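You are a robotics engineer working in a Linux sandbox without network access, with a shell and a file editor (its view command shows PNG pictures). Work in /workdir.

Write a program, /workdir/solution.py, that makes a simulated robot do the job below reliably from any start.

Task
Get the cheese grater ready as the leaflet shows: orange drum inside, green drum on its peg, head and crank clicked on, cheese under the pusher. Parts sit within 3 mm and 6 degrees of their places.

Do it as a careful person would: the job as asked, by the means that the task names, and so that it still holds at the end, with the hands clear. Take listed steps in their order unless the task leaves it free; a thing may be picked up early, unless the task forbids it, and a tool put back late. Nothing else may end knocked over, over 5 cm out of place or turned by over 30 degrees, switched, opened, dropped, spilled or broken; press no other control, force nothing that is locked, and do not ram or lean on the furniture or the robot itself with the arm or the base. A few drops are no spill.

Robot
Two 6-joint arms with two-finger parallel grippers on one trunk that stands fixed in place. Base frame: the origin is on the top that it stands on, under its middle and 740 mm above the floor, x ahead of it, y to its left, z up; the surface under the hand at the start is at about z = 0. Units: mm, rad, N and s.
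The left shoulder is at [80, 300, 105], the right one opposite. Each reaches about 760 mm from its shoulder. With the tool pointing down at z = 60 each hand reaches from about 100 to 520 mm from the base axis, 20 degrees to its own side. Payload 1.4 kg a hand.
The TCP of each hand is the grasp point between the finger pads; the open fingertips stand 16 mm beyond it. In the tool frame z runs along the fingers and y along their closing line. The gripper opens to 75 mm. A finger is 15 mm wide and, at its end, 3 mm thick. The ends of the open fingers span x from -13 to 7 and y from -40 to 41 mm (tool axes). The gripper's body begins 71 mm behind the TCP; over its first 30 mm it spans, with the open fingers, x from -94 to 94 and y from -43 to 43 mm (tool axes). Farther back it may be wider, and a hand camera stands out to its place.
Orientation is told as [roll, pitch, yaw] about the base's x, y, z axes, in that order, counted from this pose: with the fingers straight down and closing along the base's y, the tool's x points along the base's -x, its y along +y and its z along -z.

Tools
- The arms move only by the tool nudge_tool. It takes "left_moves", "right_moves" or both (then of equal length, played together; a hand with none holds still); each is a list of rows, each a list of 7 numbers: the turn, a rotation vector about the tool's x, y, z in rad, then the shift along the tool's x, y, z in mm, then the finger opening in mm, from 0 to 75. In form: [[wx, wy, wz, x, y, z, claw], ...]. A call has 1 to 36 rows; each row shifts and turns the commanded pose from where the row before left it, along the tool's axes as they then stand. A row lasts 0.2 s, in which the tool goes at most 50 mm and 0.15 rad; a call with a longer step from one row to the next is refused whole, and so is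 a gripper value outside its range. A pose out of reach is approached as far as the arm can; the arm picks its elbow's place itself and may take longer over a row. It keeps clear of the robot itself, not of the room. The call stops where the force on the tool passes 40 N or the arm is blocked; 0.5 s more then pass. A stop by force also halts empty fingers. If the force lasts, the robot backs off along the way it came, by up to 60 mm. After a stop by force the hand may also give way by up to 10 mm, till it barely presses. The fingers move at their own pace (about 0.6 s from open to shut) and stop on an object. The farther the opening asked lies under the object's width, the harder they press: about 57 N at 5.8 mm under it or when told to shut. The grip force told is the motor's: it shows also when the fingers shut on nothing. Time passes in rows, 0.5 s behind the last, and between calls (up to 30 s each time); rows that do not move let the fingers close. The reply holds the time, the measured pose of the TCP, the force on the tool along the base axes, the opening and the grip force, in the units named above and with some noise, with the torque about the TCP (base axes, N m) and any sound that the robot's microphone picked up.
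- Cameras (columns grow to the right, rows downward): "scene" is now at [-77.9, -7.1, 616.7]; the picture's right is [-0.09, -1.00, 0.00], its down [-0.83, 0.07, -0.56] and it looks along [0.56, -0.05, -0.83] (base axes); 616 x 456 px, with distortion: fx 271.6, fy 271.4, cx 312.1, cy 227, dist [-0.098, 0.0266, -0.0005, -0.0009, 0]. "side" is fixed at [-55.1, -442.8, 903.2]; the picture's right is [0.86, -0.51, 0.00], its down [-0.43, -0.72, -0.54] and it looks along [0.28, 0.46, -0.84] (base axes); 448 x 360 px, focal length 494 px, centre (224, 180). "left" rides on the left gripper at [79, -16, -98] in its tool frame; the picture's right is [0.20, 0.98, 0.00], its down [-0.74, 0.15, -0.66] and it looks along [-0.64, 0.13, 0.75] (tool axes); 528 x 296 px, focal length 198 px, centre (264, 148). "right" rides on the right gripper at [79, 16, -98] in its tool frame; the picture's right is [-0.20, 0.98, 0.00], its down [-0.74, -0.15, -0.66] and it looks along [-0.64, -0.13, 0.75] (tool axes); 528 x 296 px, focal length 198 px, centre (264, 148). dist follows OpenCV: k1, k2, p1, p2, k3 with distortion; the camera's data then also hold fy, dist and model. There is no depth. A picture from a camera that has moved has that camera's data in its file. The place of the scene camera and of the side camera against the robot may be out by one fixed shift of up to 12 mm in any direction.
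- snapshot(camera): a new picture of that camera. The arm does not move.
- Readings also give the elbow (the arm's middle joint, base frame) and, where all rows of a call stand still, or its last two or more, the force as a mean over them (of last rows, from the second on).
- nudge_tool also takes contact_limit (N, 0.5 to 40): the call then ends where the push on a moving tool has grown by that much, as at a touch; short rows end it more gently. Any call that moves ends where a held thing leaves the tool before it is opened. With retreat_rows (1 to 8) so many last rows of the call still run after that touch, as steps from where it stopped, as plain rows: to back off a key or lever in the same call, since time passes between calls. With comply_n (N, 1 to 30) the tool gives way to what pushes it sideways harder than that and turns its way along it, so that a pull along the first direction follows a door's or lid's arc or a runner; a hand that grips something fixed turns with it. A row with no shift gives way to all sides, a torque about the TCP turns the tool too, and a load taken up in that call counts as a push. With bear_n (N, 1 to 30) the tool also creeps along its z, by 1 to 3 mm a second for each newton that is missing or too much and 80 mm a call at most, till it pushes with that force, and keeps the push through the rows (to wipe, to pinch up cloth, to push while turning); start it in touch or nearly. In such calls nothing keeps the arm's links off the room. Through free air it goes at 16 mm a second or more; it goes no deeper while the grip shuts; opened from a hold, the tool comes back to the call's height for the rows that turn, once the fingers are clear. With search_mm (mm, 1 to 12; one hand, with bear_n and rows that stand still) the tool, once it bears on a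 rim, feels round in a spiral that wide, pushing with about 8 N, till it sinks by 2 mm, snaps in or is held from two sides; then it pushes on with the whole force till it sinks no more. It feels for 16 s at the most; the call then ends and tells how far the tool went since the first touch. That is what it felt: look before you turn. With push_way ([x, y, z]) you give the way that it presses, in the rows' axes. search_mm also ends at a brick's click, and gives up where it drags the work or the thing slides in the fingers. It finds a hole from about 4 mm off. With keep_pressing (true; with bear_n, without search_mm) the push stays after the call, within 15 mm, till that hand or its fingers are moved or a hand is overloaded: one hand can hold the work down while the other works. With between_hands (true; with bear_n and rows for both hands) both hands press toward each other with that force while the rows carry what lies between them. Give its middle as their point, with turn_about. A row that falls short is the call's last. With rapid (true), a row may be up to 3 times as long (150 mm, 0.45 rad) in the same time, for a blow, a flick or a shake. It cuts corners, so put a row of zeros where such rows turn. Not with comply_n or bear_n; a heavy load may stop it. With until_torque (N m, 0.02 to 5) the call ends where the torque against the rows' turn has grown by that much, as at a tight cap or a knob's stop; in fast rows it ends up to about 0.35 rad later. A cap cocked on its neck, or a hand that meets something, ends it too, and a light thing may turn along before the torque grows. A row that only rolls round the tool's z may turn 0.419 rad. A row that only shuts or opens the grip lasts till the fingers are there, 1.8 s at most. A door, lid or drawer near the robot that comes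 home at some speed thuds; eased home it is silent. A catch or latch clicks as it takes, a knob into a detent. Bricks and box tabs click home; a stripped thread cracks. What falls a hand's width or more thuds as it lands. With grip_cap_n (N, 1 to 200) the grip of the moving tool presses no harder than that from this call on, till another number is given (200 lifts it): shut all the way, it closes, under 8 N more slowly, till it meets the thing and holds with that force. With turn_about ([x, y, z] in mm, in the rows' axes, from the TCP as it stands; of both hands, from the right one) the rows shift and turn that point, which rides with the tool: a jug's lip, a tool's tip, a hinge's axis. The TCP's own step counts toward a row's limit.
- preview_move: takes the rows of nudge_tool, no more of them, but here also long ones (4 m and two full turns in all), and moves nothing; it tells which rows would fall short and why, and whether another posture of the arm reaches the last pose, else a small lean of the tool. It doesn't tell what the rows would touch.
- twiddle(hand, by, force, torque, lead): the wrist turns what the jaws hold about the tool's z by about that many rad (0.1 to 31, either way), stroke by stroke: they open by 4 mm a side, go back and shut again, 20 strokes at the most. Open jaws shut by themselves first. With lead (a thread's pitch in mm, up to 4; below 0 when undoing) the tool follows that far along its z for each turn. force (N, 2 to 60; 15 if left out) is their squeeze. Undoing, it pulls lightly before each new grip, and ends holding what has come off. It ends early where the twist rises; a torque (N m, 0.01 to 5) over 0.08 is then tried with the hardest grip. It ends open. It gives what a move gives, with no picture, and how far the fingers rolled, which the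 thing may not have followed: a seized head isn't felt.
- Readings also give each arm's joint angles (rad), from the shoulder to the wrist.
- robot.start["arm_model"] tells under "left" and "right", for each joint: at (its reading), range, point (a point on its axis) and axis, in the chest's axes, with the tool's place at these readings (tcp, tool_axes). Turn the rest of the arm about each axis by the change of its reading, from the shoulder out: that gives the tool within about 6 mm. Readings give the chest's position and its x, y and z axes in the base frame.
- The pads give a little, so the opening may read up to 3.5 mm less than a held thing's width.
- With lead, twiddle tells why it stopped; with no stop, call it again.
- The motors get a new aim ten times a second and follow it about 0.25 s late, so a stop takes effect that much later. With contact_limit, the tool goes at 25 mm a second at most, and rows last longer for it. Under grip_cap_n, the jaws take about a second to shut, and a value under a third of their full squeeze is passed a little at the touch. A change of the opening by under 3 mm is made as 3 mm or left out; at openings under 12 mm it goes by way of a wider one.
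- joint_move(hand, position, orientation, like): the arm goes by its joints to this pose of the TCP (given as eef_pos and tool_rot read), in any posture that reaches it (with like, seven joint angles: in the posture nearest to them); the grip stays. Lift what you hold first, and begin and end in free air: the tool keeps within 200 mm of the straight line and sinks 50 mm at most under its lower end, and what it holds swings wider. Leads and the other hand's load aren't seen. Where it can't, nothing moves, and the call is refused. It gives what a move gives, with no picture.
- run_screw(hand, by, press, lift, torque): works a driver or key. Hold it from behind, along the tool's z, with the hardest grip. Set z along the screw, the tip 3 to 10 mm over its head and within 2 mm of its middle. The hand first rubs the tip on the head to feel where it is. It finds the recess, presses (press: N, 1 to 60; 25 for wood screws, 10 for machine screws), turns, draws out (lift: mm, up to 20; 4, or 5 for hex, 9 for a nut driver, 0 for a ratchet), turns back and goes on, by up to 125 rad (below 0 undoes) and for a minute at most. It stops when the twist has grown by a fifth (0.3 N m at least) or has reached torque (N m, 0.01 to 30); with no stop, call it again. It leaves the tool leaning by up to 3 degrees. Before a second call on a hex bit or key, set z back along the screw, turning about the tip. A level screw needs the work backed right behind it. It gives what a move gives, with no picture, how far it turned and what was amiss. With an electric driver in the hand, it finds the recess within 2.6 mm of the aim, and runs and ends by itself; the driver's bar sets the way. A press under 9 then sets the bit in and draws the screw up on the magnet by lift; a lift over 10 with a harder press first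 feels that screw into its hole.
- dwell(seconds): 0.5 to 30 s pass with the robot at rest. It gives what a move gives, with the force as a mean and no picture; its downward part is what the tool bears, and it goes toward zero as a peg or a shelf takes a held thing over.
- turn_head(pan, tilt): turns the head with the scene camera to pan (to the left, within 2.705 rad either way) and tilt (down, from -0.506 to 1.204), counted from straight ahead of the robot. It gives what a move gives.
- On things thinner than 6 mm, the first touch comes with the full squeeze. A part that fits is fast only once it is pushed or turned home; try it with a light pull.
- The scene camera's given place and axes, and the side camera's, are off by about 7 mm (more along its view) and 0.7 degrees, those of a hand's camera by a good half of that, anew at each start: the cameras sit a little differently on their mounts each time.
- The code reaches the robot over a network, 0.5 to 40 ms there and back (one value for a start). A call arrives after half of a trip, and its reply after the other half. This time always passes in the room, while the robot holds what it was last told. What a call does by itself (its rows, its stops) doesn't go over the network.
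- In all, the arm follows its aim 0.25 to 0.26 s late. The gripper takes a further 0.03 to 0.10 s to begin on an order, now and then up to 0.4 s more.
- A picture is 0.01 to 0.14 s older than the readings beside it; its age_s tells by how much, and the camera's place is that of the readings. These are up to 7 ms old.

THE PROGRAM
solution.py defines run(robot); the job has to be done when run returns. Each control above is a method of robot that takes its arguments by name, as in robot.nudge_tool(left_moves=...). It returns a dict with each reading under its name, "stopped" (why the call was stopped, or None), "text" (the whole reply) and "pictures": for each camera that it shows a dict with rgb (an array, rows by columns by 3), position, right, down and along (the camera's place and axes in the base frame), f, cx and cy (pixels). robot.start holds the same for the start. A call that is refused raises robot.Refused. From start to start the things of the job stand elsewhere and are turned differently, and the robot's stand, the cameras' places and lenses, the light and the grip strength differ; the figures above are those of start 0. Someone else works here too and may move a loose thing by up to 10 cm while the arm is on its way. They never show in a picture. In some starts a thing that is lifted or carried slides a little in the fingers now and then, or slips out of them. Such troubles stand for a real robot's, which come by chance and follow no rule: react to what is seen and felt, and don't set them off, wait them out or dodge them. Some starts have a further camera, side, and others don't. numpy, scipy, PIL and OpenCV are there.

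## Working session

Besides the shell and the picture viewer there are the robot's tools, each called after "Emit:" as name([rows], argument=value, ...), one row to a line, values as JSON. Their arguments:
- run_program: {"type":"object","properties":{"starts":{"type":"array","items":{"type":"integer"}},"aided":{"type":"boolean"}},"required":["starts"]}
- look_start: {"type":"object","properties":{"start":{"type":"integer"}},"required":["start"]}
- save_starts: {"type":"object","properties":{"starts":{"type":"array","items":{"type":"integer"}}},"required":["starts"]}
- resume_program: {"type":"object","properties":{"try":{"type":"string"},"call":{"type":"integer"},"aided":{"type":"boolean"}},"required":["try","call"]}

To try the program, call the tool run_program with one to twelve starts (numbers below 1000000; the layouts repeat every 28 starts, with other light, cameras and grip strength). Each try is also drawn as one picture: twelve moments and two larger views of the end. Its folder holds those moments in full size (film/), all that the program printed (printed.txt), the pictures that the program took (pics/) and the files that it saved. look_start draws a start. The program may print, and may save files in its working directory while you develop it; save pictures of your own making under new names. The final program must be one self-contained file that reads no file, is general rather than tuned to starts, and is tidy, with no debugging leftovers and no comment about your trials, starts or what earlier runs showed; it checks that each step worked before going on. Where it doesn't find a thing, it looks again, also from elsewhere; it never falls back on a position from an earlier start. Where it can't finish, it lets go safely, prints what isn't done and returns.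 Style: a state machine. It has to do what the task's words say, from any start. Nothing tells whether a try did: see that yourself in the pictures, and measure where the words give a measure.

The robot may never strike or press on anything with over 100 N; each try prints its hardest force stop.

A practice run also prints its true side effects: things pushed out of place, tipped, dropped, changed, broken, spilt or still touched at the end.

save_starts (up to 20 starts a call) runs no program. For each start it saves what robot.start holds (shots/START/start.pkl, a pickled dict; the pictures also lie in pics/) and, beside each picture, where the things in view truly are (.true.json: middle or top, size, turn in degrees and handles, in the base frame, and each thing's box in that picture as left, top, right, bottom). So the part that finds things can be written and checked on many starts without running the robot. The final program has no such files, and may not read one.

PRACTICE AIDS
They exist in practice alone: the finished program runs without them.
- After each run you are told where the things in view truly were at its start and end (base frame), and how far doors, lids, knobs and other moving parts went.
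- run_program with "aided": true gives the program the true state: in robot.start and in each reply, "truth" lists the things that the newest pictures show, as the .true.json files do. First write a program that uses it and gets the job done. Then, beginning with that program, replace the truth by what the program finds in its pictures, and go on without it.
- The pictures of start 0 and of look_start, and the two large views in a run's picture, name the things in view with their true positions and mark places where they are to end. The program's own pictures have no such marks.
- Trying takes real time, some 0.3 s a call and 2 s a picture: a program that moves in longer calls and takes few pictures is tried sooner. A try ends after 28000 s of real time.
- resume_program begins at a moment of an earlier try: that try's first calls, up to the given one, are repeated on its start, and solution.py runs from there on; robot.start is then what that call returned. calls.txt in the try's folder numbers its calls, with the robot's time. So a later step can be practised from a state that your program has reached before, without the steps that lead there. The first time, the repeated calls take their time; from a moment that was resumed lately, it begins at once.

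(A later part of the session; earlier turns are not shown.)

```bash
cd /workdir && cat p/20_shapes.py
```

```text
# ---------------------------------------------------------------- shapes

RED, GREEN, ORANGE, YELLOW, WHITE, GREY, WOOD, BLACK = range(8)


def circle(radius, z, n=32):
    return apply(all_round(n), (radius, 0, z))


def rectangle(length, width, z, corner=0.0):
    arc = np.linspace(0, 1, 6 if corner else 1)
    return np.array([(sx * (length / 2 - corner) + corner * math.cos(a), sy * (width / 2 - corner) + corner * math.sin(a), z)
                     for k, (sx, sy) in enumerate(((1, 1), (-1, 1), (-1, -1), (1, -1))) for a in (k + arc) * math.pi / 2])


def lathe(profile, colour, T=SAME, n=32):
    return [apply(T, circle(r, z, n)) for r, z in profile], colour


def stack(profile, colour, T=SAME, corner=0.0):
    return [apply(T, rectangle(a, b, z, corner)) for a, b, z in profile], colour


class Mesh:
    """Solids, each lofted through a list of rings, with the edges that can show in a picture."""

    def __init__(self, *lofts):
        vertices, faces, colours = [], [], []
        for rings, colour in lofts:
            n, first, looped = len(rings[0]), len(vertices), np.allclose(rings[0], rings[-1])
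            bands = colour if isinstance(colour, list) else [colour] * (len(rings) - 1)
            count = len(rings) - looped
            vertices += list(np.concatenate(rings[:count]))
            for k, band in enumerate(bands):
                low, high = first + k * n, first + (k + 1) % count * n
                for i in range(n):
                    j = (i + 1) % n
                    faces += [(low + i, low + j, high + j), (low + i, high + j, high + i)]
                    colours += [band, band]
            last = len(vertices) - n
            for i in range(1, 1 if looped else n - 1):
                faces += [(first, first + i + 1, first + i), (last, last + i, last + i + 1)]
                colours += [bands[0], bands[-1]]
        self.vertices, self.faces, self.colours = np.array(vertices), np.array(faces), np.array(colours)
        self.corners = self.vertices[self.faces]
        cross = np.cross(self.corners[:, 1] - self.corners[:, 0], self.corners[:, 2] - self.corners[:, 0])
        self.areas, self.normals = norm(cross) / 2, unit(cross)
        self.offsets = (self.normals * self.corners[:, 0]).sum(1)
        owner = {(f[i], f[(i + 1) % 3]): k for k, f in enumerate(faces) for i in range(3)}
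        edges = np.array([(a, b, k, owner[b, a]) for (a, b), k in owner.items() if a < b])
        bend = (self.normals[edges[:, 2]] * self.normals[edges[:, 3]]).sum(1)
        painted = self.colours[edges[:, 2]] != self.colours[edges[:, 3]]
        keep = (bend < 0.999) | painted
        self.edges, self.sharp = edges[keep], ((bend < 0.5) | painted)[keep]
        self.centre = (self.vertices.min(0) + self.vertices.max(0)) / 2
        self.radius = norm(self.vertices - self.centre).max()

    def facing(self, eye):
        return self.normals @ eye > self.offsets

    def edge_samples(self, eye, spacing):
        """Points along the outlines and creases seen from eye, their directions and faces, and which are outline."""
        front = self.facing(eye)
        f0, f1 = front[self.edges[:, 2]], front[self.edges[:, 3]]
        use = (f0 != f1) | (f0 & self.sharp)
        edges = np.where(f0[use, None], self.edges[use], self.edges[use][:, [1, 0, 3, 2]])
        a, b = self.vertices[edges[:, 0]], self.vertices[edges[:, 1]]
        arcs = angle_between(a - eye, b - eye) + 1e-9
        ends = np.cumsum(arcs)
        marks = np.arange(spacing / 2, arcs.sum() - 1e-6, spacing)
        k = np.searchsorted(ends, marks)
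        points = b[k] + (a - b)[k] * ((ends[k] - marks) / arcs[k])[:, None]
        return points, unit(b - a)[k], edges[k, 2], (f0 != f1)[use][k]

    def surface_samples(self, n):
        """Points spread evenly over the surface, and their faces."""
        faces = np.searchsorted(np.cumsum(self.areas), (np.arange(n) + 0.5) / n * self.areas.sum())
        shares = np.random.default_rng(0).dirichlet(np.ones(3), n)
        return (self.corners[faces] * shares[:, :, None]).sum(1), faces

    def hides(self, eye, points):
        """Which points lie behind the mesh as seen from eye."""
        rays, middle = points - eye, self.centre - eye
        near = (norm(np.cross(unit(rays), middle)) < self.radius) & (norm(rays) > norm(middle) - self.radius)
        if near.any():
            a, b, c = np.swapaxes(self.corners[self.facing(eye)] - eye, 0, 1)
            planes = np.stack([np.cross(b, c), np.cross(c, a), np.cross(a, b)])
            shares = np.float32(planes / ((planes[0] * a).sum(1)[:, None] - 1e-9)) @ np.float32(rays[near].T)
            near[near] = ((shares.min(0) > 0) & (shares.sum(0) > 1 + 1.2 / norm(rays[near]))).any(0)
        return near


class Prism:
    """Obstacle: an upright rounded rectangle that may taper or be hollow."""

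    def __init__(self, length, width, low, high, T=SAME, corner=0.0, taper=0.0, wall=0.0):
        self.pose = T @ shift(0, 0, (low + high) / 2)
        self.half = np.array([length / 2 - corner, width / 2 - corner, (high - low) / 2])
        self.corner, self.taper, self.wall = corner, taper, wall

    def distance(self, T, points):
        x, y, z = apply(inv(T @ self.pose), points).T
        side = self.beyond(abs(x) - self.half[0], abs(y) - self.half[1]) - self.corner
        side -= self.taper * np.clip(z, -self.half[2], self.half[2])
        if self.wall:
            side = abs(side + self.wall / 2) - self.wall / 2
        return self.beyond(side, abs(z) - self.half[2])

    @staticmethod
    def beyond(a, b):
        return np.where((a > 0) & (b > 0), np.sqrt(a * a + b * b), np.maximum(a, b))


def cylinder(radius, low, high, T=SAME, **more):
    return Prism(2 * radius, 2 * radius, low, high, T, radius, **more)


# ---------------------------------------------------------------- the robot's own shape

OPEN = 75.0
CAMERA = {hand: shift(78.66, -16.29 * s, -97.9 - 0.5 * s) @ turn("z", (90 - 11.71 * s) * DEG) @ turn("x", -41.05 * DEG)
          for hand, s in SIDE.items()}
# A finger's sections along the tool's z: z, least x, most x, thickness, set-back of its inner face.
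FINGER = np.array([(-73, -90.5, 6, 18.4, 5), (-61, -90.5, 6, 18.4, 5), (-55, -67.8, 6.8, 21.1, 2.8), (-40, -49, 8.2, 15.2, 1.4),
                   (-20, -33.1, 8, 7.4, 0.6), (0, -14.2, 7.5, 4.4, -0.7), (16, -2.8, 4.7, 3, 0.2)])


def gripper_mesh(opening):
    fingers = [([rectangle(b - a, t, z) + ((a + b) / 2, s * ((opening + t) / 2 + back), 0) for z, a, b, t, back in FINGER], BLACK)
               for s in (1, -1)]
    return Mesh(*fingers, stack([(92, 86, -92), (92, 86, -70)], BLACK, shift(-44, 0, 0)),
                lathe([(33, -195), (33, -92)], BLACK, shift(-44, 0, 0), 12))


def ball_row(a, b, n):
    return np.linspace(a, b, n)


def finger_balls():
    balls = []
    for z, n in ((14, 2), (7, 3), (-1, 3), (-11, 3), (-22, 4), (-35, 4), (-49, 4), (-66, 5)):
        low, high, thick, back = (np.interp(z, FINGER[:, 0], FINGER[:, k]) for k in range(1, 5))
        r = thick / 2
        balls += [(x, back + r, z, r + (14 - z) / 25) for x in np.linspace(low + r, high - r, n)]
    return np.array(balls)


FINGER_BALLS = finger_balls()
PALM_BALLS = np.vstack([np.c_[grid((-78, -44, -10), (-30, 0, 30), (-85,)), np.full(9, 19)],
                        ball_row((-44, 0, -120, 38), (-44, 0, -180, 38), 3)])
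ARM_BALLS = {1: np.vstack([ball_row((0, 0, 70, 42), (0, 0, 200, 42), 4), (0, 0, 10, 52), (0, 0, 258, 52)]),
             2: np.vstack([ball_row((70, 0, 60, 38), (240, 0, 60, 42), 5), (15, 0, 52, 52)]),
             3: np.array([(40, 0, -38, 38), (66, 0, -70, 44)], float)}


def hand_balls(hand, opening):
    """Balls (x, y, z, radius) that cover the gripper and its camera, in the tool's frame."""
    finger = FINGER_BALLS + (0, opening / 2, 0, 0)
    camera = apply(CAMERA[hand], (0, 0, -10))
    return np.vstack([finger, finger * (1, -1, 1, 1), PALM_BALLS, ball_row((0, 0, -128, 18), (*camera, 21), 4)])


def robot_balls(hand, q, in_tool):
    """Centres and radii of the balls that cover an arm; those of the upper arm come first, those in the tool last."""
    frames = link_frames(hand, q)
    groups = {**ARM_BALLS, 5: in_tool}
    return (np.concatenate([apply(frames[link], balls[:, :3]) for link, balls in groups.items()], axis=-2),
            np.concatenate([balls[:, 3] for balls in groups.values()]))


# ---------------------------------------------------------------- the grater's parts

Grip = namedtuple("Grip", "pose width opening cost")


def grips(point, closing, width, tilts, way=-Z, pad=6.0, gap=11.0, cost=0.0):
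    """Tool poses that pinch a part at a point: coming along `way`, tilted about the closing line, either way round."""
    found = []
    for y in (unit(closing), -unit(closing)):
        T = shift(point)
        T[:3, :3] = np.column_stack([unit(np.cross(y, way)), y, np.cross(unit(np.cross(y, way)), y)])
        found += [Grip(T @ turn("y", tilt * DEG) @ shift(0, 0, -pad), width, min(OPEN, width + 2 * gap), cost) for tilt in tilts]
    return found


class Shape:
    """A part as cameras and planner know it: its twins (turns that leave it the same), rests and grips."""

    def __init__(self, mesh, prisms, twins=SAME[None], rests=(SAME,), holds=(), weight=0.0):
        self.mesh, self.prisms, self.twins, self.weight = mesh, prisms, twins, weight
        self.round = len(twins) > 4 and np.allclose(twins[:, 2, 2], 1)
        self.rests = [self.laid(R) for R in rests]
        self.points = self.spread(np.vstack([mesh.vertices, mesh.surface_samples(300)[0]]), 48)
        self.grips = [grip for grip in holds if self.fits(grip)]

    def laid(self, R):
        """The part turned by R, its middle over the origin and its lowest point on z = 0."""
        return shift(*-apply(R, self.mesh.centre)[:2], -apply(R, self.mesh.vertices)[:, 2].min()) @ R

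    def spread(self, points, n):
        chosen, gaps = [], norm(points - self.mesh.centre)
        for _ in range(n):
            chosen.append(points[gaps.argmax()])
            gaps = np.minimum(gaps, norm(points - chosen[-1]))
        return np.array(chosen)

    def fits(self, grip):
        balls = hand_balls("left", grip.opening)
        return (self.distance(SAME, apply(grip.pose, balls[:, :3])) - balls[:, 3]).min() > 3

    def distance(self, T, points):
        return np.min([prism.distance(T, points) for prism in self.prisms], axis=0)

    def twin_near(self, T, other):
        """Of the poses that look the same as T, the one nearest to another pose."""
        if self.round:
            D = inv(T) @ other
            return T @ turn("z", math.atan2(D[1, 0] - D[0, 1], D[0, 0] + D[1, 1]))
        twins = T @ self.twins
        return twins[(twins[:, :3, :3] * other[:3, :3]).sum((1, 2)).argmax()]

    def mismatch(self, T, other):
        """How far the middle is off and by what angle the part is turned."""
        return (norm(apply(T, self.mesh.centre) - apply(other, self.mesh.centre)),
                norm(to_step(inv(self.twin_near(T, other)) @ other)[:3]))


BOARD_TOP, PLATE_TOP, POST_TOP, HOPPER_TOP = 12.0, 17.5, 85.4, 141.0
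POST, PEG, RING = shift(40.1, -35.3, 0), shift(35.2, 53.1, 0), shift(-48.3, -35.4, 0)
HOPPER, BARREL = shift(7.2, 0, 0), shift(0, 0, 59.2) @ turn("y", math.pi / 2)


def stand_shape():
    mesh = Mesh(stack([(200, 180, 0), (200, 180, PLATE_TOP - 2), (196, 176, PLATE_TOP)], RED, corner=25),
                lathe([(29.6, PLATE_TOP + 0.05), (24.1, POST_TOP)], RED, POST),
                stack([(29.5, 17.6, POST_TOP + 0.05), (29.5, 17.6, 108)], WHITE, POST),
                lathe([(22.5, PLATE_TOP + 0.05), (22.5, 32.5), (18.5, 40.5)], WHITE, PEG))
    prisms = [Prism(200, 180, 0, PLATE_TOP + 2, corner=25), cylinder(27.5, 0, POST_TOP, POST, taper=-0.081),
              Prism(30, 18, POST_TOP, 108, POST), cylinder(22.5, 0, 40.5, PEG)]
    holds = [grip for T in all_round(24)[:12] for grip in grips(apply(POST, (0, 0, 74)), T[:3, 0], 50, [0], gap=12.5)]
    return Shape(mesh, prisms, holds=holds, weight=13.0)


def head_shape():
    def saddle(length, width, z=None, side=1):
        ys = np.linspace(-width / 2, width / 2, 7)
        return np.array([(7.2 + s * length / 2, s * y, 59.2 + side * math.sqrt(31.8 ** 2 - y * y) if z is None else z)
                         for s in (1, -1) for y in ys])

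    hopper = [saddle(51.1, 44.9), saddle(51.1, 44.9, HOPPER_TOP), saddle(46.1, 39.9, HOPPER_TOP), saddle(46.1, 39.9)]
    foot = [saddle(44, 33.7, 0), saddle(44, 33.7, side=-1), saddle(31, 19, side=-1), saddle(31, 19, 0)]
    barrel = [(8.3, 43), (8.3, 38), (27.9, 38), (27.9, -40), (30, -43), (32, -43), (32, 43), (8.3, 43)]
    mesh = Mesh((hopper + hopper[:1], RED), (foot + foot[:1], RED), lathe(barrel, RED, BARREL))
    prisms = [Prism(44, 34, 0, 40, HOPPER), cylinder(32, -43, 43, BARREL), Prism(51.1, 44.9, 80, HOPPER_TOP, HOPPER, wall=2.5)]
    tilts = range(-100, 101, 10)
    holds = grips((7.2, 0, 120), Y, 44.9, tilts, pad=2) + grips((7.2, 0, 120), X, 51.1, tilts, pad=2)
    rests = [SAME, turn("y", 90 * DEG), turn("y", -90 * DEG), turn("x", 87 * DEG), turn("x", -87 * DEG), turn("x", math.pi)]
    return Shape(mesh, prisms, rests=rests, holds=holds, weight=1.5)


def drum_shape(colour):
    profile = [(23.4, 85), (23.4, 0), (29, 0), (29, 15.5), (27.2, 15.5), (27.2, 90.2), (27.3, 92.6), (7.8, 92.6), (7.8, 105.5)]
    mesh = Mesh(lathe(profile, [GREY] + [colour] * 3 + [GREY] + [colour] * 3),
                lathe([(5.7, 105.55), (5.7, 119.6), (4.3, 121)], WHITE, n=12))
    tilts = range(-100, 101, 10)
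    holds = grips((0, 0, 76), Y, 54.4, tilts)[:len(tilts)] + grips((0, 0, 55), Y, 54.4, tilts)[:len(tilts)]
    if colour == ORANGE:
        holds += grips((0, 0, 5), Y, 58, (-65, -58, -52, -45, 45, 52, 58, 65), Z, pad=8, cost=0.3)[:8]
    return Shape(mesh, [cylinder(28.5, 0, 92.6), cylinder(7.8, 92.6, 121)], all_round(24), [SAME, turn("x", 91 * DEG)],
                 holds, weight=0.9)


def cup_shape():
    mesh = Mesh(lathe([(35.8, 0), (44.5, 58), (41.7, 58), (33, 3)], WHITE))
    prisms = [cylinder(40.2, 0, 58, taper=0.15, wall=3), cylinder(36, 0, 3)]
    holds = grips((41.2, 0, 45), (1, 0, -0.15), 2.9, range(-60, 61, 15), gap=13)
    return Shape(mesh, prisms, all_round(24), [SAME, turn("x", 81.4 * DEG), turn("x", math.pi)], holds, weight=0.5)


def pusher_shape():
    mesh = Mesh(stack([(42.8, 37.8, 0), (42.8, 37.8, 54.9), (52, 46, 54.9), (52, 46, 64)], WHITE))
    tilts = range(-100, 101, 10)
    holds = grips((0, 0, 59), Y, 46, tilts, pad=4) + grips((0, 0, 59), X, 52, tilts, pad=4)
    rests = [SAME, turn("x", 85.5 * DEG), turn("y", 85 * DEG), turn("x", math.pi)]
    return Shape(mesh, [Prism(43, 38, 0, 55), Prism(52, 46, 55, 64)], all_round(2), rests, holds, weight=0.5)


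def crank_shape():
    knob = shift(65.3, 0, 0)
    mesh = Mesh(lathe([(13, 0), (13, 19.3)], WHITE, n=24), stack([(66, 16.9, 0), (66, 16.9, 6.9)], WHITE, shift(42, 0, 0)),
                lathe([(7.8, 6.95), (10.8, 12), (10.8, 41), (7.8, 46)], RED, knob, 16))
    prisms = [cylinder(13, 0, 19.3), Prism(75, 17, 0, 7, shift(37.5, 0, 0)), cylinder(11, 0, 46, knob)]
    holds = grips((0, 0, 11.5), Y, 26, range(-40, 41, 10), pad=9) + grips((0, 0, 11.5), X, 26, range(-70, 71, 10), pad=9)
    holds += [grip for y in (X, Y) for grip in grips((65.3, 0, 28), y, 21.6, range(-90, 91, 15), pad=9, cost=1.0)]
    return Shape(mesh, prisms, rests=[SAME, turn("x", 90 * DEG), turn("x", -90 * DEG)], holds=holds, weight=0.3)


def cheese_shape():
    twins = np.tile(SAME, (24, 1, 1))
    twins[:, :3, :3] = Rotation.create_group("O").as_matrix()
    return Shape(Mesh(stack([(36, 36, 0), (36, 36, 36)], YELLOW)), [Prism(36, 36, 0, 36)], about((0, 0, 18), twins),
                 holds=grips((0, 0, 30), Y, 36, range(-40, 41, 10), pad=10)[:9], weight=0.5)


def leaflet_shape():
    slope = shift(0, -96, 0) @ turn("x", 58 * DEG) @ shift(0, 156, 0)
    return Shape(Mesh(stack([(420, 312, -4), (420, 312, 0)], GREY, slope)), [Prism(440, 330, -170, 8, slope)])


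SHAPES = {"board": Shape(Mesh(stack([(720, 280, 0), (720, 280, BOARD_TOP)], WOOD)), [Prism(720, 280, -20, BOARD_TOP)], all_round(2)),
          "leaflet": leaflet_shape(), "stand": stand_shape(), "head": head_shape(), "green drum": drum_shape(GREEN),
          "orange drum": drum_shape(ORANGE), "cheese": cheese_shape(), "cup": cup_shape(), "crank": crank_shape(),
          "pusher": pusher_shape()}

# Where each part belongs, in the leaflet's order: on which part, its pose there, the way out (in that part's axes),
# how far it slides in, how far short of its place it is let go, and the push that seats it.
Seat = namedtuple("Seat", "host pose out depth short push")
SEATS = {"cup": Seat("stand", RING @ shift(0, 0, PLATE_TOP), Z, 5, 0, 2),
         "green drum": Seat("stand", PEG @ shift(0, 0, PLATE_TOP), Z, 23, 0, 3),
         "head": Seat("stand", POST @ shift(0, 0, POST_TOP) @ inv(HOPPER), Z, 23, 0, 28),
         "orange drum": Seat("head", BARREL @ shift(0, 0, -57), -X, 107, 0, 3),
         "crank": Seat("head", BARREL @ shift(0, 0, 48.5), X, 16, 0, 28),
         "cheese": Seat("head", HOPPER @ shift(0, 0, 86.4), Z, 55, 20, 0),
         "pusher": Seat("head", HOPPER @ shift(0, 0, 122.4), Z, 19, 3, 0)}
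```

```bash
cd /workdir && cat p/30_body.py dev/plib.py dev/rec.py dev/tail_survey.py
```

```text
# ---------------------------------------------------------------- driving the arms

STIFFNESS = np.array([80.0, 80, 80, 10, 10, 10])
FRICTION_LAG = np.array([0.003, 0.009, 0.007, 0.009, 0.008, 0.007])
Posture = namedtuple("Posture", "q way width")


class Trouble(Exception):
    """A step did not go as planned."""


class Stopped(Trouble):
    """The robot cut a move short."""


class Arm:
    """One arm's readings, and what it has been told: joint angles, opening, and the force it is to exert."""

    def __init__(self, hand, reading):
        self.hand, self.way, self.trim = hand, np.zeros(6), np.zeros(6)
        self.force, self.force_at = np.zeros(3), np.zeros(3)
        self.read(reading)
        self.aim, self.claw = self.q, min(OPEN, self.width)

    def read(self, reading):
        tool = shift(reading[self.hand + "_eef_pos"])
        tool[:3, :3] = Rotation.from_euler("xyz", reading[self.hand + "_tool_rot"]).as_matrix() @ TOOL_DOWN[:3, :3]
        self.q = 0.7 * inverse(self.hand, tool) + 0.3 * joints_from_reading(self.hand, reading[self.hand + "_joint angles"])
        self.width, self.felt = reading[self.hand + "_grip_width"], np.array(reading[self.hand + "_ft_force"])

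    def row_to(self, before, q):
        """The row that brings the soft joints to q against friction and load."""
        self.way = np.clip(self.way + (q - before) / 0.003, -1, 1)
        load = joint_torques(self.hand, q, self.force, apply(forward(self.hand, q), self.force_at))
        aim = q + self.way * FRICTION_LAG + load / STIFFNESS + self.trim
        aim = np.clip(aim, JOINT_LOW + 0.012, JOINT_HIGH - 0.012)
        while True:
            step = to_step(inv(forward(self.hand, self.aim)) @ forward(self.hand, aim))
            if norm(step[:3]) < 0.149 and norm(step[3:]) < 49.5:
                self.aim = aim
                return [*map(float, step), float(self.claw)]
            aim = aim + 0.1 * (self.aim - aim)


def paced(hand, corners, speed=1.0, least=1):
    """Joint angles, one set a row, along straight lines through the corners, starting and ending gently."""
    fine = np.vstack([np.linspace(a, b, 16)[:-1] for a, b in zip(corners, corners[1:])] + [corners[-1]])
    tools = forward(hand, fine)
    steps = to_step(inv(tools[:-1]) @ tools[1:])
    rows = np.max([norm(steps[:, :3]) / 0.125, norm(steps[:, 3:]) / 38, abs(np.diff(fine, axis=0)).max(1) / 0.18], axis=0)
    along = np.r_[0, np.cumsum(rows + 1e-9)] / speed
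    n = max(least, int(along[-1] + 3) if along[-1] > 0.4 else 1)
    pace = np.minimum(np.minimum(np.arange(1, n + 1), np.arange(n, 0, -1)), 3)
    marks = np.cumsum(pace) / pace.sum() * along[-1]
    return np.column_stack([np.interp(marks, along, column) for column in fine.T])


class Body:
    def __init__(self, robot):
        self.robot = robot
        self.arms = {hand: Arm(hand, robot.start) for hand in HANDS}
        self.fixed_cameras = [name for name in robot.start["pictures"] if name not in HANDS]

    def play(self, paths, **options):
        """Runs the arms through their lists of joint angles together; returns the replies' text."""
        n, text = max(map(len, paths.values())), ""
        paths = {hand: np.vstack([self.arms[hand].q, path, *[path[-1]] * (n - len(path))]) for hand, path in paths.items()}
        for first in range(0, n, 36):
            moves = {hand + "_moves": [self.arms[hand].row_to(*path[k:k + 2]) for k in range(first, min(n, first + 36))]
                     for hand, path in paths.items()}
            reply = self.robot.nudge_tool(**moves, **options)
            text += reply["text"]
            for hand, arm in self.arms.items():
                arm.read(reply)
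                if reply["stopped"] or any(key.startswith(hand) and "reach" in key for key in reply):
                    arm.aim = arm.q
            if reply["stopped"]:
                raise Stopped(reply["stopped"])
        return text

    def move(self, hand, corners, speed=1.0):
        path = paced(hand, [self.arms[hand].q, *corners], speed)
        return self.play({hand: [*path, path[-1]]})

    def set_claw(self, hand, opening, **options):
        arm = self.arms[hand]
        arm.claw = float(np.clip(opening, 0, OPEN))
        reply = self.robot.nudge_tool(**{hand + "_moves": [[0, 0, 0, 0, 0, 0, arm.claw]] * 2}, **options)
        for each in self.arms.values():
            each.read(reply)

    def picture(self, camera):
        postures = {hand: Posture(arm.q, arm.way, arm.width) for hand, arm in self.arms.items()}
        return Picture(camera, self.robot.snapshot(camera=camera)["pictures"][camera], postures)


import pickle,glob,sys,time,json,os
for _f in sorted(glob.glob('/workdir/p/[0-8]*.py')): exec(compile(open(_f).read(),_f,'exec'))
from mont import mont,lab
np.set_printoptions(precision=2,suppress=True,linewidth=170)


import pickle, time, traceback
class Recorder:
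    """dev only: logs every call"""
    def __init__(s,robot): s.robot=robot; s.start=robot.start; s.Refused=robot.Refused; s.log=[('start',{},s.pack(robot.start))]; s.truth={t['name']:t for t in robot.start.get('truth') or []}; s.clock=0
    def pack(s,r):
        r=dict(r); r['pictures']={c:{**p,'rgb':cv2.imencode('.png',p['rgb'])[1]} for c,p in (r.get('pictures') or {}).items()}; return r
    def __getattr__(s,name):
        def call(**kw):
            r=getattr(s.robot,name)(**kw); s.log.append((name,kw,s.pack(r))); s.clock=r.get('clock',s.clock)
            for t in r.get('truth') or []: s.truth[t['name']]=t
            odd=[f'{k}: {r[k]}' for k in r if 'reach' in k or 'sound' in k or 'heard' in k]
            if r.get('stopped') or odd: print(f'  [{len(s.log)-1}] ROBOT',r.get('stopped'),odd)
            return r
        return call
SURVEY=np.array([(0.25, 0.27, 1.43, 1.45, -0.69, 1.54), (-1.12, -0.35, 1.42, 1.45, -0.22, 0.96),(-0.42, 0.28, 0.8, 1.08, -0.48, -1.9),(-1.16,-0.39,1.87,1.34,0.7,-1.73),(-0.12, -0.56, 2.07, 1.41, 0.54, -1.73), (0.04, -0.68, 1.81, 1.45, 0.27, -1.16), (-0.47, -0.65, 1.44, 1.45, 0.4, -1.26)])
def Picture(c,d,po): return (c,{**d,'rgb':cv2.imencode('.png',d['rgb'])[1]},{h:tuple(p) for h,p in po.items()})
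def run(robot):
    R=Recorder(robot); b=Body(R); pics=[]
    mir={h:np.array([s,1,1,1,s,s]) for h,s in SIDE.items()}
    try:
        paths={}
        for h,a in b.arms.items():
            T=forward(h,a.q); out=unit((T[:3,3]-BASE[h][:3,3])*[1,1,0])
            paths[h]=[a.q]+[inverse(h,shift(0,0,z)@about(T[:3,3],from_step([*np.cross(out,Z)*z/400,0,0,0]))@T) for z in (30,60,90,120)]
        for k,q in enumerate(SURVEY):
            P={h:paced(h,(paths[h] if k==0 else [b.arms[h].q])+[q*mir[h]]) for h in HANDS}
            b.play({h:[*p,p[-1]] for h,p in P.items()})
            pics+=[b.picture(h) for h in HANDS]
            if k==2: pics+=[b.picture(c) for c in b.fixed_cameras]
            for a in b.arms.values(): a.claw=14
        pics+=[b.picture(c) for c in b.fixed_cameras]
    finally: pickle.dump((pics,R.truth,robot.start['truth']),open('log.pkl','wb'))
```

```bash
cd /workdir && cat dev/ba.py dev/lib.py dev/ard.py dev/mont.py; cat dev/t.py | head -50
```

```text
from shapes import *
import copy
def chroma(rgb):
    s=rgb.sum(-1)+15; return np.stack([(rgb[...,0]-rgb[...,1])/s,(rgb[...,1]-rgb[...,2])/s],-1)
PROTO={RED:(.45,.03,.16,.04),GREEN:(-.15,.28,.07,.1),ORANGE:(.32,.2,.08,.06),YELLOW:(.2,.28,.06,.07),WHITE:(.035,.035,.035,.035),STEEL:(.05,.06,.08,.07),WOOD:(.09,.1,.04,.035),BLACK:(0.02,.01,.05,.04)}
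PR=np.array([PROTO[k] for k in range(8)])
def like(rgb,c):
    p=PR[c][:,None]; return np.exp(-.5*(((chroma(rgb)-p[...,:2])/p[...,2:])**2).sum(-1))
def search(img,uv,nrm,col,outline,R):
    s=np.arange(-R-3,R+4,dtype=np.float32); tan=nrm[:,::-1]*[1,-1]; prof=0
    for t in (-1,0,1):
        g=(uv[:,None]+nrm[:,None]*s[None,:,None]+t*tan[:,None]).astype(np.float32); prof=prof+cv2.remap(img,g,None,cv2.INTER_LINEAR,borderMode=cv2.BORDER_REPLICATE)/3
    ch=chroma(prof); lum=np.log(prof.mean(-1)+10)
    g=np.sqrt((lum[:,2:]-lum[:,:-2])**2+16*((ch[:,2:]-ch[:,:-2])**2).sum(-1))
    raw=np.linalg.norm(prof[:,2:]-prof[:,:-2],axis=-1)
    lk=like(prof,col); ins=lk[:,1:-5]; outs=lk[:,5:-1]
    peak=(raw[:,2:-2]>=raw[:,1:-3])&(raw[:,2:-2]>raw[:,3:-1]); gg=g[:,2:-2]
    sc=gg/(gg+.25)*peak*(.1+ins**.5)*np.where(outline[:,None],1.2-.7*outs,1)*np.exp(-.5*(s[3:-3]/(R*.7))**2)
    k=sc.argmax(1); i=np.arange(len(k)); a,b,c=raw[i,k+1],raw[i,k+2],raw[i,k+3]
    return s[3:-3][k]+np.clip((a-c)/(2*(a-2*b+c)-1e-6),-.5,.5),np.clip(sc[i,k]*2-.1,0,1)*(gg[i,k]>.08)
def upd(T,d): return T@pose(rot(d[:3]),d[3:])
class Scene:
    def __init__(s,run,upto=999):
        L=pickle.load(open(f'/workdir/runs/{run}/log.pkl','rb'))[:upto]; s.run=run; s.objs=[]; s.views=[]
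        truth={}
        for _,_,r in L:
            for t in r.get('truth') or []: truth.setdefault(t['name'],t)
        for t in truth.values():
            if t['name'] not in NAMES: continue
            n=NAMES[t['name']]; m=build(n,D.get(n,{})); R=rot(Z*math.radians(t['yaw']))
            if t['tilt']>45 and n!='cheese':
                if (run,n) not in TILT: continue
                R=R@rot(TILT[run,n]*math.radians(t['tilt']))
            T=pose(R,t['centre']-R@m.centre); s.objs.append(dict(n=n,T=T,T0=T.copy(),green=t['name']=='fine drum',flat=t['tilt']==0 or n=='cheese'))
        for i,(n,k,r) in enumerate(L):
            if n!='snapshot': continue
            c,p=list(r['pictures'].items())[0]; p=dict(p); p.update(c=c,i=i,C0=campose(p),C=campose(p),state=r['state']); s.views.append(p)
        for h in HANDS:
            V=[v for v in s.views if v['c']==h]
            if not V: continue
            m=MASK[h]
            for v in V: v['mask']=m
MASK={}
for h,k in SIDE.items():
    m=np.zeros((296,528),np.uint8)
    for poly in ([(210,105),(225,125),(200,255),(290,235),(298,125),(325,118),(425,270),(410,296),(110,296),(88,215)],):
        P=np.array(poly); P[:,0]=264+k*(P[:,0]-264)+(12 if k<0 else 0)*(P[:,0]<264); cv2.fillPoly(m,[P],1)
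    MASK[h]=cv2.dilate(m,np.ones((21,29)))>0
TILT={('006_start0','drum'):X}
def samples(s,v,meshes,spacing=3):
    sc=[(meshes[o['n']],inv(v['C'])@o['T']) for o in s.objs]; H,W=v['rgb'].shape[:2]; out=[]
    for j,(m,T) in enumerate(sc):
        e,t,f,o=m.edge_samples(inv(T)[:3,3],spacing/v['f']); A,B=apply(T,m.vertices[e[:,0]]),apply(T,m.vertices[e[:,1]]); P=A+(B-A)*t[:,None]
        uv=proj(v,P); k=(P[:,2]>10)&(uv[:,0]>3)&(uv[:,0]<W-4)&(uv[:,1]>3)&(uv[:,1]<H-4)
        if 'mask' in v: k[k]=~v['mask'][uv[k,1].astype(int),uv[k,0].astype(int)]
        if k.sum()<3: continue
        c=apply(T,m.centre); near=[(m2,T2) for m2,T2 in sc if (lambda c2: math.acos(np.clip(unit(c)@unit(c2),-1,1))<math.asin(min(1,m.radius/np.linalg.norm(c)))+math.asin(min(1,m2.radius/np.linalg.norm(c2))))(apply(T2,m2.centre))]
        k[k]=~hidden(P[k],near)
        if k.sum()<3: continue
        d=(B-A)[k]; d/=np.linalg.norm(d,axis=1,keepdims=True)+1e-9; tan=proj(v,P[k]+.1*d)-uv[k]; tan/=np.linalg.norm(tan,axis=1,keepdims=True)+1e-12
        col=m.colours[f[k]]
        if s.objs[j]['green']: col=np.where(col==ORANGE,GREEN,col)
        out.append(dict(j=j,T=T,e=e[k],t=t[k],P=P[k],uv=uv[k],n=tan[:,::-1]*[-1,1],col=col,o=o[k]))
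    return out
def step(scenes,R,shape=False,objects=False,rotonly=False):
    meshes={n:build(n,D.get(n,{})) for n in set(NAMES.values())}; keys=[(n,k) for n in D for k in D[n]] if shape else []
    dV={}
    for i,(n,k) in enumerate(keys):
        d=dict(D[n]); d[k]+=.01; dV.setdefault(n,[]).append((i,(build(n,d).vertices-meshes[n].vertices)/.01))
    N=len(keys)
    for s in scenes:
        for o in s.objs+s.views: o['ix']=np.arange(N,N+6); N+=6
    H=np.zeros((N,N)); g=np.zeros(N); H[range(len(keys)),range(len(keys))]+=1.; res=[]
    for s in scenes:
        for o in s.objs:
            w=1/np.array([1e-4,1e-4,.005,.3,.3,.05] if o['flat'] else [.05,.05,.05,2,2,2])**2*(1 if objects else 1e4); E=inv(o['T0'])@o['T']; H[o['ix'],o['ix']]+=w
            if objects: g[o['ix']]-=w*np.r_[rotvec(E[:3,:3]),E[:3,3]]
        for v in s.views:
            w=1/np.array([.04]*3+[8]*3)**2; E=inv(v['C0'])@v['C']; H[v['ix'],v['ix']]+=w; g[v['ix']]-=w*np.r_[rotvec(E[:3,:3]),E[:3,3]]
            img=v['rgb'].astype(np.float32); rv=[]; v['H']=np.zeros((6,6))
            for m in samples(s,v,meshes):
                r,c=search(img,m['uv'],m['n'],m['col'],m['o'],R); sig=max(.5,R/4); w=c/(1+(r/sig)**2)/sig**2/4; rv.append(np.abs(r)<1)
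                P=m['P']; J=np.column_stack([((proj(v,P+.01*a)-m['uv'])*m['n']).sum(1)/.01 for a in np.eye(3)])
                Jo=J@m['T'][:3,:3]; Po=apply(inv(m['T']),P); o=s.objs[m['j']]
                cols=[-np.cross(P,J),-J,np.cross(Po,Jo),Jo]; ix=[*v['ix'],*o['ix']]
                for i,dv in dV.get(o['n'],[]):
                    cols.append((Jo*(dv[m['e'][:,0]]*(1-m['t'][:,None])+dv[m['e'][:,1]]*m['t'][:,None])).sum(1,keepdims=True)); ix.append(i)
                A=np.hstack(cols); h=A.T@(A*w[:,None]); H[np.ix_(ix,ix)]+=h; g[ix]+=A.T@(w*r); v['H']+=h[:6,:6]
            v['fit']=np.concatenate(rv).mean() if rv else 0; res.append(v['fit'])
    x=np.linalg.solve(H,g)
    for i,(n,k) in enumerate(keys): D[n][k]+=float(np.clip(x[i],-2,2))
    for s in scenes:
        for o in s.objs: o['T']=upd(o['T'],x[o['ix']])
        for v in s.views: v['C']=upd(v['C'],x[v['ix']])
    print(R,'inl %.3f'%np.mean(res),flush=True)
def draw(s,v,box=None,scale=1,gain=1):
    meshes={n:build(n,D.get(n,{})) for n in set(NAMES.values())}; H,W=v['rgb'].shape[:2]; x0,y0,x1,y1=box or (0,0,W,H)
    im=cv2.warpAffine(np.clip(v['rgb']*float(gain),0,255).astype(np.uint8),np.array([[scale,0,(.5-x0)*scale-.5],[0,scale,(.5-y0)*scale-.5]]),(int((x1-x0)*scale),int((y1-y0)*scale)),flags=cv2.INTER_CUBIC)
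    for m in samples(s,v,meshes,max(.8,3/scale)):
        for a,b in ((m['uv']+.5-[x0,y0])*scale).astype(int):
            if 0<=a<im.shape[1] and 0<=b<im.shape[0]: im[b,a]=(0,255,255)
    return lab(im,f"{s.run[-7:]} {v['i']} {v['fit']:.2f}")
def crops(scenes,name,n=8,size=400,skip=0):
    L=[]; m=build(name,D.get(name,{}))
    for s in scenes:
        for o in s.objs:
            if o['n']!=name: continue
            for v in s.views:
                P=apply(inv(v['C'])@o['T'],m.vertices); uv=proj(v,P); H,W=v['rgb'].shape[:2]
                k=(P[:,2]>10)&(uv>0).all(1)&(uv<[W-1,H-1]).all(1)
                if 'mask' in v: k[k]=~v['mask'][uv[k,1].astype(int),uv[k,0].astype(int)]
                if k.mean()>.75: L.append((np.ptp(uv[k],axis=0).max(),(uv[k].min(0)+uv[k].max(0))/2,s,v))
    L.sort(key=lambda a:-a[0])
    return [draw(s,v,(*(c-d/2-6),*(c+d/2+6)),size/(d+12),1.3) for d,c,s,v in L[skip:skip+n]]
def save(S): pickle.dump((S,D),open('/workdir/dev/ba.pkl','wb'))
def restore():
    S,d=pickle.load(open('/workdir/dev/ba.pkl','rb'))
    for n in d: D[n].update({k:v for k,v in d[n].items() if k in D[n]})
    return S
def show():
    for n in D: print(n,{k:round(v,1) for k,v in D[n].items()})
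def readq(v):
    h=v['c']; st=v['state']; return joints_from_reading(h,st[h+'_joint angles'])
def jac(h,q):
    F=link_frames(h,q); T=F[-1]; J=[]
    for f,ax,p in ((F[0],2,None),(F[1],1,None),(F[2],1,None),(F[3],1,None),(F[4],0,None),(F[4],2,None)):
        a=f[:3,ax]; J.append(np.r_[a,np.cross(a,T[:3,3]-f[:3,3])])
    return np.array(J).T
def logT(E): return np.r_[rotvec(E[:3,:3]),E[:3,3]]
def recal(s,thr=.7,reset=.7):
    from scipy.optimize import least_squares
    for h in HANDS:
        V=[v for v in s.views if v['c']==h]; G=[v for v in V if v['fit']>thr]
        def model(v,x): q=readq(v); return forward(h,q+x[:6])@inv(forward(h,q))@v['C0']@pose(rot(x[6:9]),x[9:12])
        def f(x): return np.concatenate([logT(inv(v['C'])@model(v,x))/([.01]*3+[2]*3) for v in G]+[x/([.04]*6+[.005]*3+[2.5]*3)])
        x=least_squares(f,np.zeros(12),loss='soft_l1').x; print(s.run,h,len(G),len(V),np.degrees(x[:9]),x[9:])
        for v in V:
            if v['fit']<reset: v['C']=model(v,x)
import pickle,glob,sys,json
for _f in ('kin','mesh','probe_lib'): exec(open(f'/workdir/src/{_f}.py').read())
from mont import mont,lab
np.set_printoptions(precision=2,suppress=True,linewidth=170)
def load(run): return pickle.load(open(glob.glob(f'/workdir/runs/{run:03d}_*/log.pkl')[0],'rb'))
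def campose(p): return pose(ortho(np.column_stack([p['right'],p['down'],p['along']])),p['position'])
def proj(p,P):
    x=P[:,:2]/np.maximum(P[:,2:],1)
    if 'dist' in p:
        k1,k2,p1,p2,k3=p['dist']; r=np.minimum((x**2).sum(1,keepdims=True),4); u,v=x[:,:1],x[:,1:]
        x=x*(1+k1*r+k2*r*r+k3*r**3)+np.hstack([2*p1*u*v+p2*(r+2*u*u),p1*(r+2*v*v)+2*p2*u*v])
    return x*[p['f'],p.get('fy',p['f'])]+[p['cx']-.5,p['cy']-.5]
def hidden(P,scene,slack=1.0):
    """P in camera frame; scene: list of (mesh,T_cam)"""
    out=np.zeros(len(P),bool); lim=1+slack/np.linalg.norm(P,axis=1)
    for m,T in scene:
        tri=apply(T,m.vertices)[m.faces[m.facing(inv(T)[:3,3])]]
        a,b,c=tri[:,0],tri[:,1],tri[:,2]; A=np.stack([np.cross(b,c),np.cross(c,a),np.cross(a,b)]); det=(A[0]*a).sum(1)
        A=(A/(det[None,:,None]-1e-9)).astype(np.float32); W=A@P.T.astype(np.float32)
        out|=((W.min(0)>0)&(W.sum(0)>lim)).any(0)
    return out
from ba import *
def twist(a,p,C,trans=False):
    R=C[:3,:3]
    return np.r_[0,0,0,a@R] if trans else np.r_[a@R,np.cross(a,C[:3,3]-p)@R]*math.pi/180
def grav(h,q):
    F=link_frames(h,q); M=[(1,1.2,apply(F[1],[0,0,130])),(2,1.0,apply(F[2],[120,0,50])),(3,.45,apply(F[3],[0,0,-50])),(4,.4,F[4][:3,3]),(5,.7,apply(F[5],[-35,0,-95]))]
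    return np.array([sum(m*9.81e-3*np.cross(c-f[:3,3],-Z)@f[:3,ax] for k,m,c in M if k>=j) for j,(f,ax) in enumerate(((F[0],2),(F[1],1),(F[2],1),(F[3],1),(F[4],0),(F[4],2)))])
def feats(h,q,C,qprev):
    F=link_frames(h,q); f={}
    for n,T in zip('base turret upper fore link housing tool cam'.split(),[shift(60,300*SIDE[h],0),*F,C]):
        for i,a in enumerate('xyz'):
            f[f'{n}_r{a}']=twist(T[:3,i],T[:3,3],C); f[f'{n}_t{a}']=twist(T[:3,i],0,C,True)
    for i,a in enumerate('xyz'): f['tcpworld_r'+a]=twist(np.eye(3)[i],F[5][:3,3],C)
    g=grav(h,q); q0=[0,.3,1.5,1.3,0,0]
    for j,(T,ax) in enumerate(((F[0],2),(F[1],1),(F[2],1),(F[3],1),(F[4],0),(F[4],2))):
        t=twist(T[:3,ax],T[:3,3],C)
        f[f'off{j}']=t; f[f'lin{j}']=t*(q[j]-q0[j]); f[f'ecc{j}#s']=t*np.sin(q[j]); f[f'ecc{j}#c']=t*np.cos(q[j]); f[f'ecc2_{j}#s']=t*np.sin(2*q[j]); f[f'ecc2_{j}#c']=t*np.cos(2*q[j])
        f[f'grav{j}']=t*g[j]; f[f'sgn{j}']=t*np.tanh(g[j]/.1); f[f'back{j}']=t*np.tanh((q[j]-qprev[j])/.03)
    return f
def data(S,thr=.72):
    out=[]
    for s in S:
        for h in HANDS:
            A=[];y=[];qp=PARK[h];V=[]
            for v in s.views:
                if v['c']!=h: continue
                q=readq(v); f=feats(h,q,v['C0'],qp); qp=q
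                if v['fit']<thr: continue
                cov=np.linalg.inv(v['H']+1e-6*np.eye(6))*2+np.diag([3e-4**2]*3+[.15**2]*3); W=np.linalg.cholesky(np.linalg.inv(cov)).T
                A.append(W@np.array(list(f.values())).T); y.append(W@logT(inv(v['C0'])@v['C'])); V.append((v,np.array(list(f.values())).T))
            if len(A)>7: out.append((s.run+h,np.concatenate(A),np.concatenate(y),V))
    return out,list(f)
if __name__=='__main__':
    S=restore(); Dd,names=data(S); grp=np.array([n.split('#')[0] for n in names]); var=np.ones(len(names))*.3; ws=[np.ones(len(d[2])) for d in Dd]
    for it in range(400):
        m2=0;gam=0;X_=[]
        for k,(n,A,y,V) in enumerate(Dd):
            w=ws[k]; C=np.linalg.inv(A.T@(A*w[:,None])+np.diag(1/var)); x=C@(A.T@(w*y)); m2=m2+x*x; gam=gam+1-np.diag(C)/var; X_.append(x)
            r=((y-A@x).reshape(-1,6)**2).mean(1); ws[k]=np.repeat(1/(1+r/4)*1.25,6)
        for g in set(grp): k=grp==g; var[k]=max(m2[k].sum()/max(gam[k].sum(),1e-9),1e-8)
    X_=np.array(X_)
    for i,n in enumerate(names):
        if var[i]>.03**2 and gam[i]>.7: print('%-12s %.2f %.1f'%(n,var[i]**.5,gam[i]),X_[:,i])
    for k,(n,A,y,V) in enumerate(Dd):
        E=np.array([logT(inv(v['C0'])@v['C'])-F@X_[k] for v,F in V])
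        print(n,np.median(((y-A@X_[k]).reshape(-1,6)**2).mean(1)).round(2),np.degrees(np.median(np.abs(E[:,:3]),0)),np.median(np.abs(E[:,3:]),0))
import sys,pickle,numpy as np,cv2
def mont(ims,cols,out='dev/v.png'):
    h=max(i.shape[0] for i in ims);w=max(i.shape[1] for i in ims);rows=-(-len(ims)//cols)
    W=np.zeros((rows*h,cols*w,3),np.uint8)
    for k,i in enumerate(ims): W[k//cols*h:k//cols*h+i.shape[0],k%cols*w:k%cols*w+i.shape[1]]=i
    cv2.imwrite(out,W[:,:,::-1])
def lab(im,t):
    im=np.ascontiguousarray(im); cv2.putText(im,t,(3,13),0,.45,(0,0,0),3); cv2.putText(im,t,(3,13),0,.45,(255,255,0),1); return im
if __name__=='__main__':
    # mont.py RUN cols scale id[:x0,y0,x1,y1] ...   (hand pictures are shown turned by 180 deg if scale<0)
    import glob
    run=glob.glob(f'runs/{int(sys.argv[1]):03d}_*')[0];cols=int(sys.argv[2]);sc=float(sys.argv[3]);ims=[]
    for a in sys.argv[4:]:
        i,_,box=a.partition(':')
        if '-' in i: lo,hi=map(int,i.split('-'))
        else: lo=hi=int(i)
        for n in range(lo,hi+1):
          for f in sorted(glob.glob(f'{run}/pics/{n:03d}_*.png')):
            im=cv2.imread(f)[:,:,::-1]
            if box: x0,y0,x1,y1=map(int,box.split(',')); im=im[y0:y1,x0:x1]
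            if sc<0 and ('left' in f or 'right' in f): im=im[::-1,::-1]
            im=cv2.resize(im,None,fx=abs(sc),fy=abs(sc),interpolation=cv2.INTER_CUBIC if abs(sc)>1 else cv2.INTER_AREA)
            ims.append(lab(im,f.split('/')[-1][:-4]))
    mont(ims,cols)
from plib import *
rng=np.random.default_rng(1)
G=np.c_[grid(np.arange(90,571,40),np.arange(-540,541,40)),np.full(13*28,40)]
wt=np.where((abs(G[:,1])<420)&(G[:,0]<480),1,.6)*np.where((abs(G[:,1])<260)&(G[:,0]<420),1.6,1)
h='left'; gm=gripper_mesh(75.); hb=hand_balls(h,75)
MK=np.zeros((296,528),np.uint8); gm=gripper_mesh(14.); P=apply(inv(CAMERA[h]),gm.vertices); uv=(P[:,:2]/np.maximum(P[:,2:],8)*197.5+[264,148]).astype(np.int32)
for f in gm.faces: cv2.fillConvexPoly(MK,uv[f],1)
MK=cv2.dilate(MK,np.ones((17,17)))>0; print(MK.mean())
def safe(Q):
    P,r=robot_balls(h,Q,hb); P=P[...,5:,:]; r=r[5:]
    d=np.min([P[...,2]-195,450-P[...,1],P[...,1]-10,650-P[...,0],P[...,0]+150,-(P[...,0]-420)*.848+P[...,2]*.53,np.hypot(P[...,0]+20,P[...,1])-90],0)-r
    F=link_frames(h,Q); U=apply(F[1],ARM_BALLS[1][:,:3]); s=(norm(P[:,9:,None]-U[:,None])-r[9:,None]-ARM_BALLS[1][:,3]).min((1,2))-40
    return np.minimum(d.min(-1),s)
def info(q):
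    T=forward(h,q); C=T@CAMERA[h]; P=apply(inv(C),G); u,v=(P[:,:2]/np.maximum(P[:,2:],1)*197.5).T; eye=C[:3,3]
    ok=(abs(u)<245)&(abs(v)<130)&(P[:,2]>0)&~MK[np.clip(v+148,0,295).astype(int),np.clip(u+264,0,527).astype(int)]
    d=G-eye; L=norm(d); d=d/L[:,None]; ok&=d[:,2]<-.45
    B,r=robot_balls(h,q,hb[:0]); B=np.vstack([B[:6],[[60,300,40],[60,-300,60]]])-eye
    t=d@B.T; ok&=~((norm(np.cross(d[:,None],B))<55)&(t>0)&(t<L[:,None])).any(1)
    return (np.eye(3)-d[:,:,None]*d[:,None])*(ok*(400/L)**1)[:,None,None]
mir=np.arange(len(G)).reshape(13,28)[:,::-1].ravel(); S=np.diag([1,-1,1.])
def score(I,Q):
    A=sum(I); A=A+S@A[mir]@S; e=np.linalg.eigvalsh(A)
    return -((1/(e+.3)).sum(1)*wt).mean()+.25*min(np.std(Q[:,5]),.9)+.25*min(np.std(Q[:,4]),.4)

q=np.array([(0.25, 0.27, 1.43, 1.45, -0.69, 1.54), (-1.12, -0.35, 1.42, 1.45, -0.22, 0.96),(-0.42, 0.28, 0.8, 1.08, -0.48, -1.9),(-1.16,-0.39,1.87,1.34,0.7,-1.73),(-0.12, -0.56, 2.07, 1.41, 0.54, -1.73), (0.04, -0.68, 1.81, 1.45, 0.27, -1.16), (-0.47, -0.65, 1.44, 1.45, 0.4, -1.26)])
print([safe(np.linspace(a,b,20)).min().round() for a,b in zip(q,q[1:])])
```

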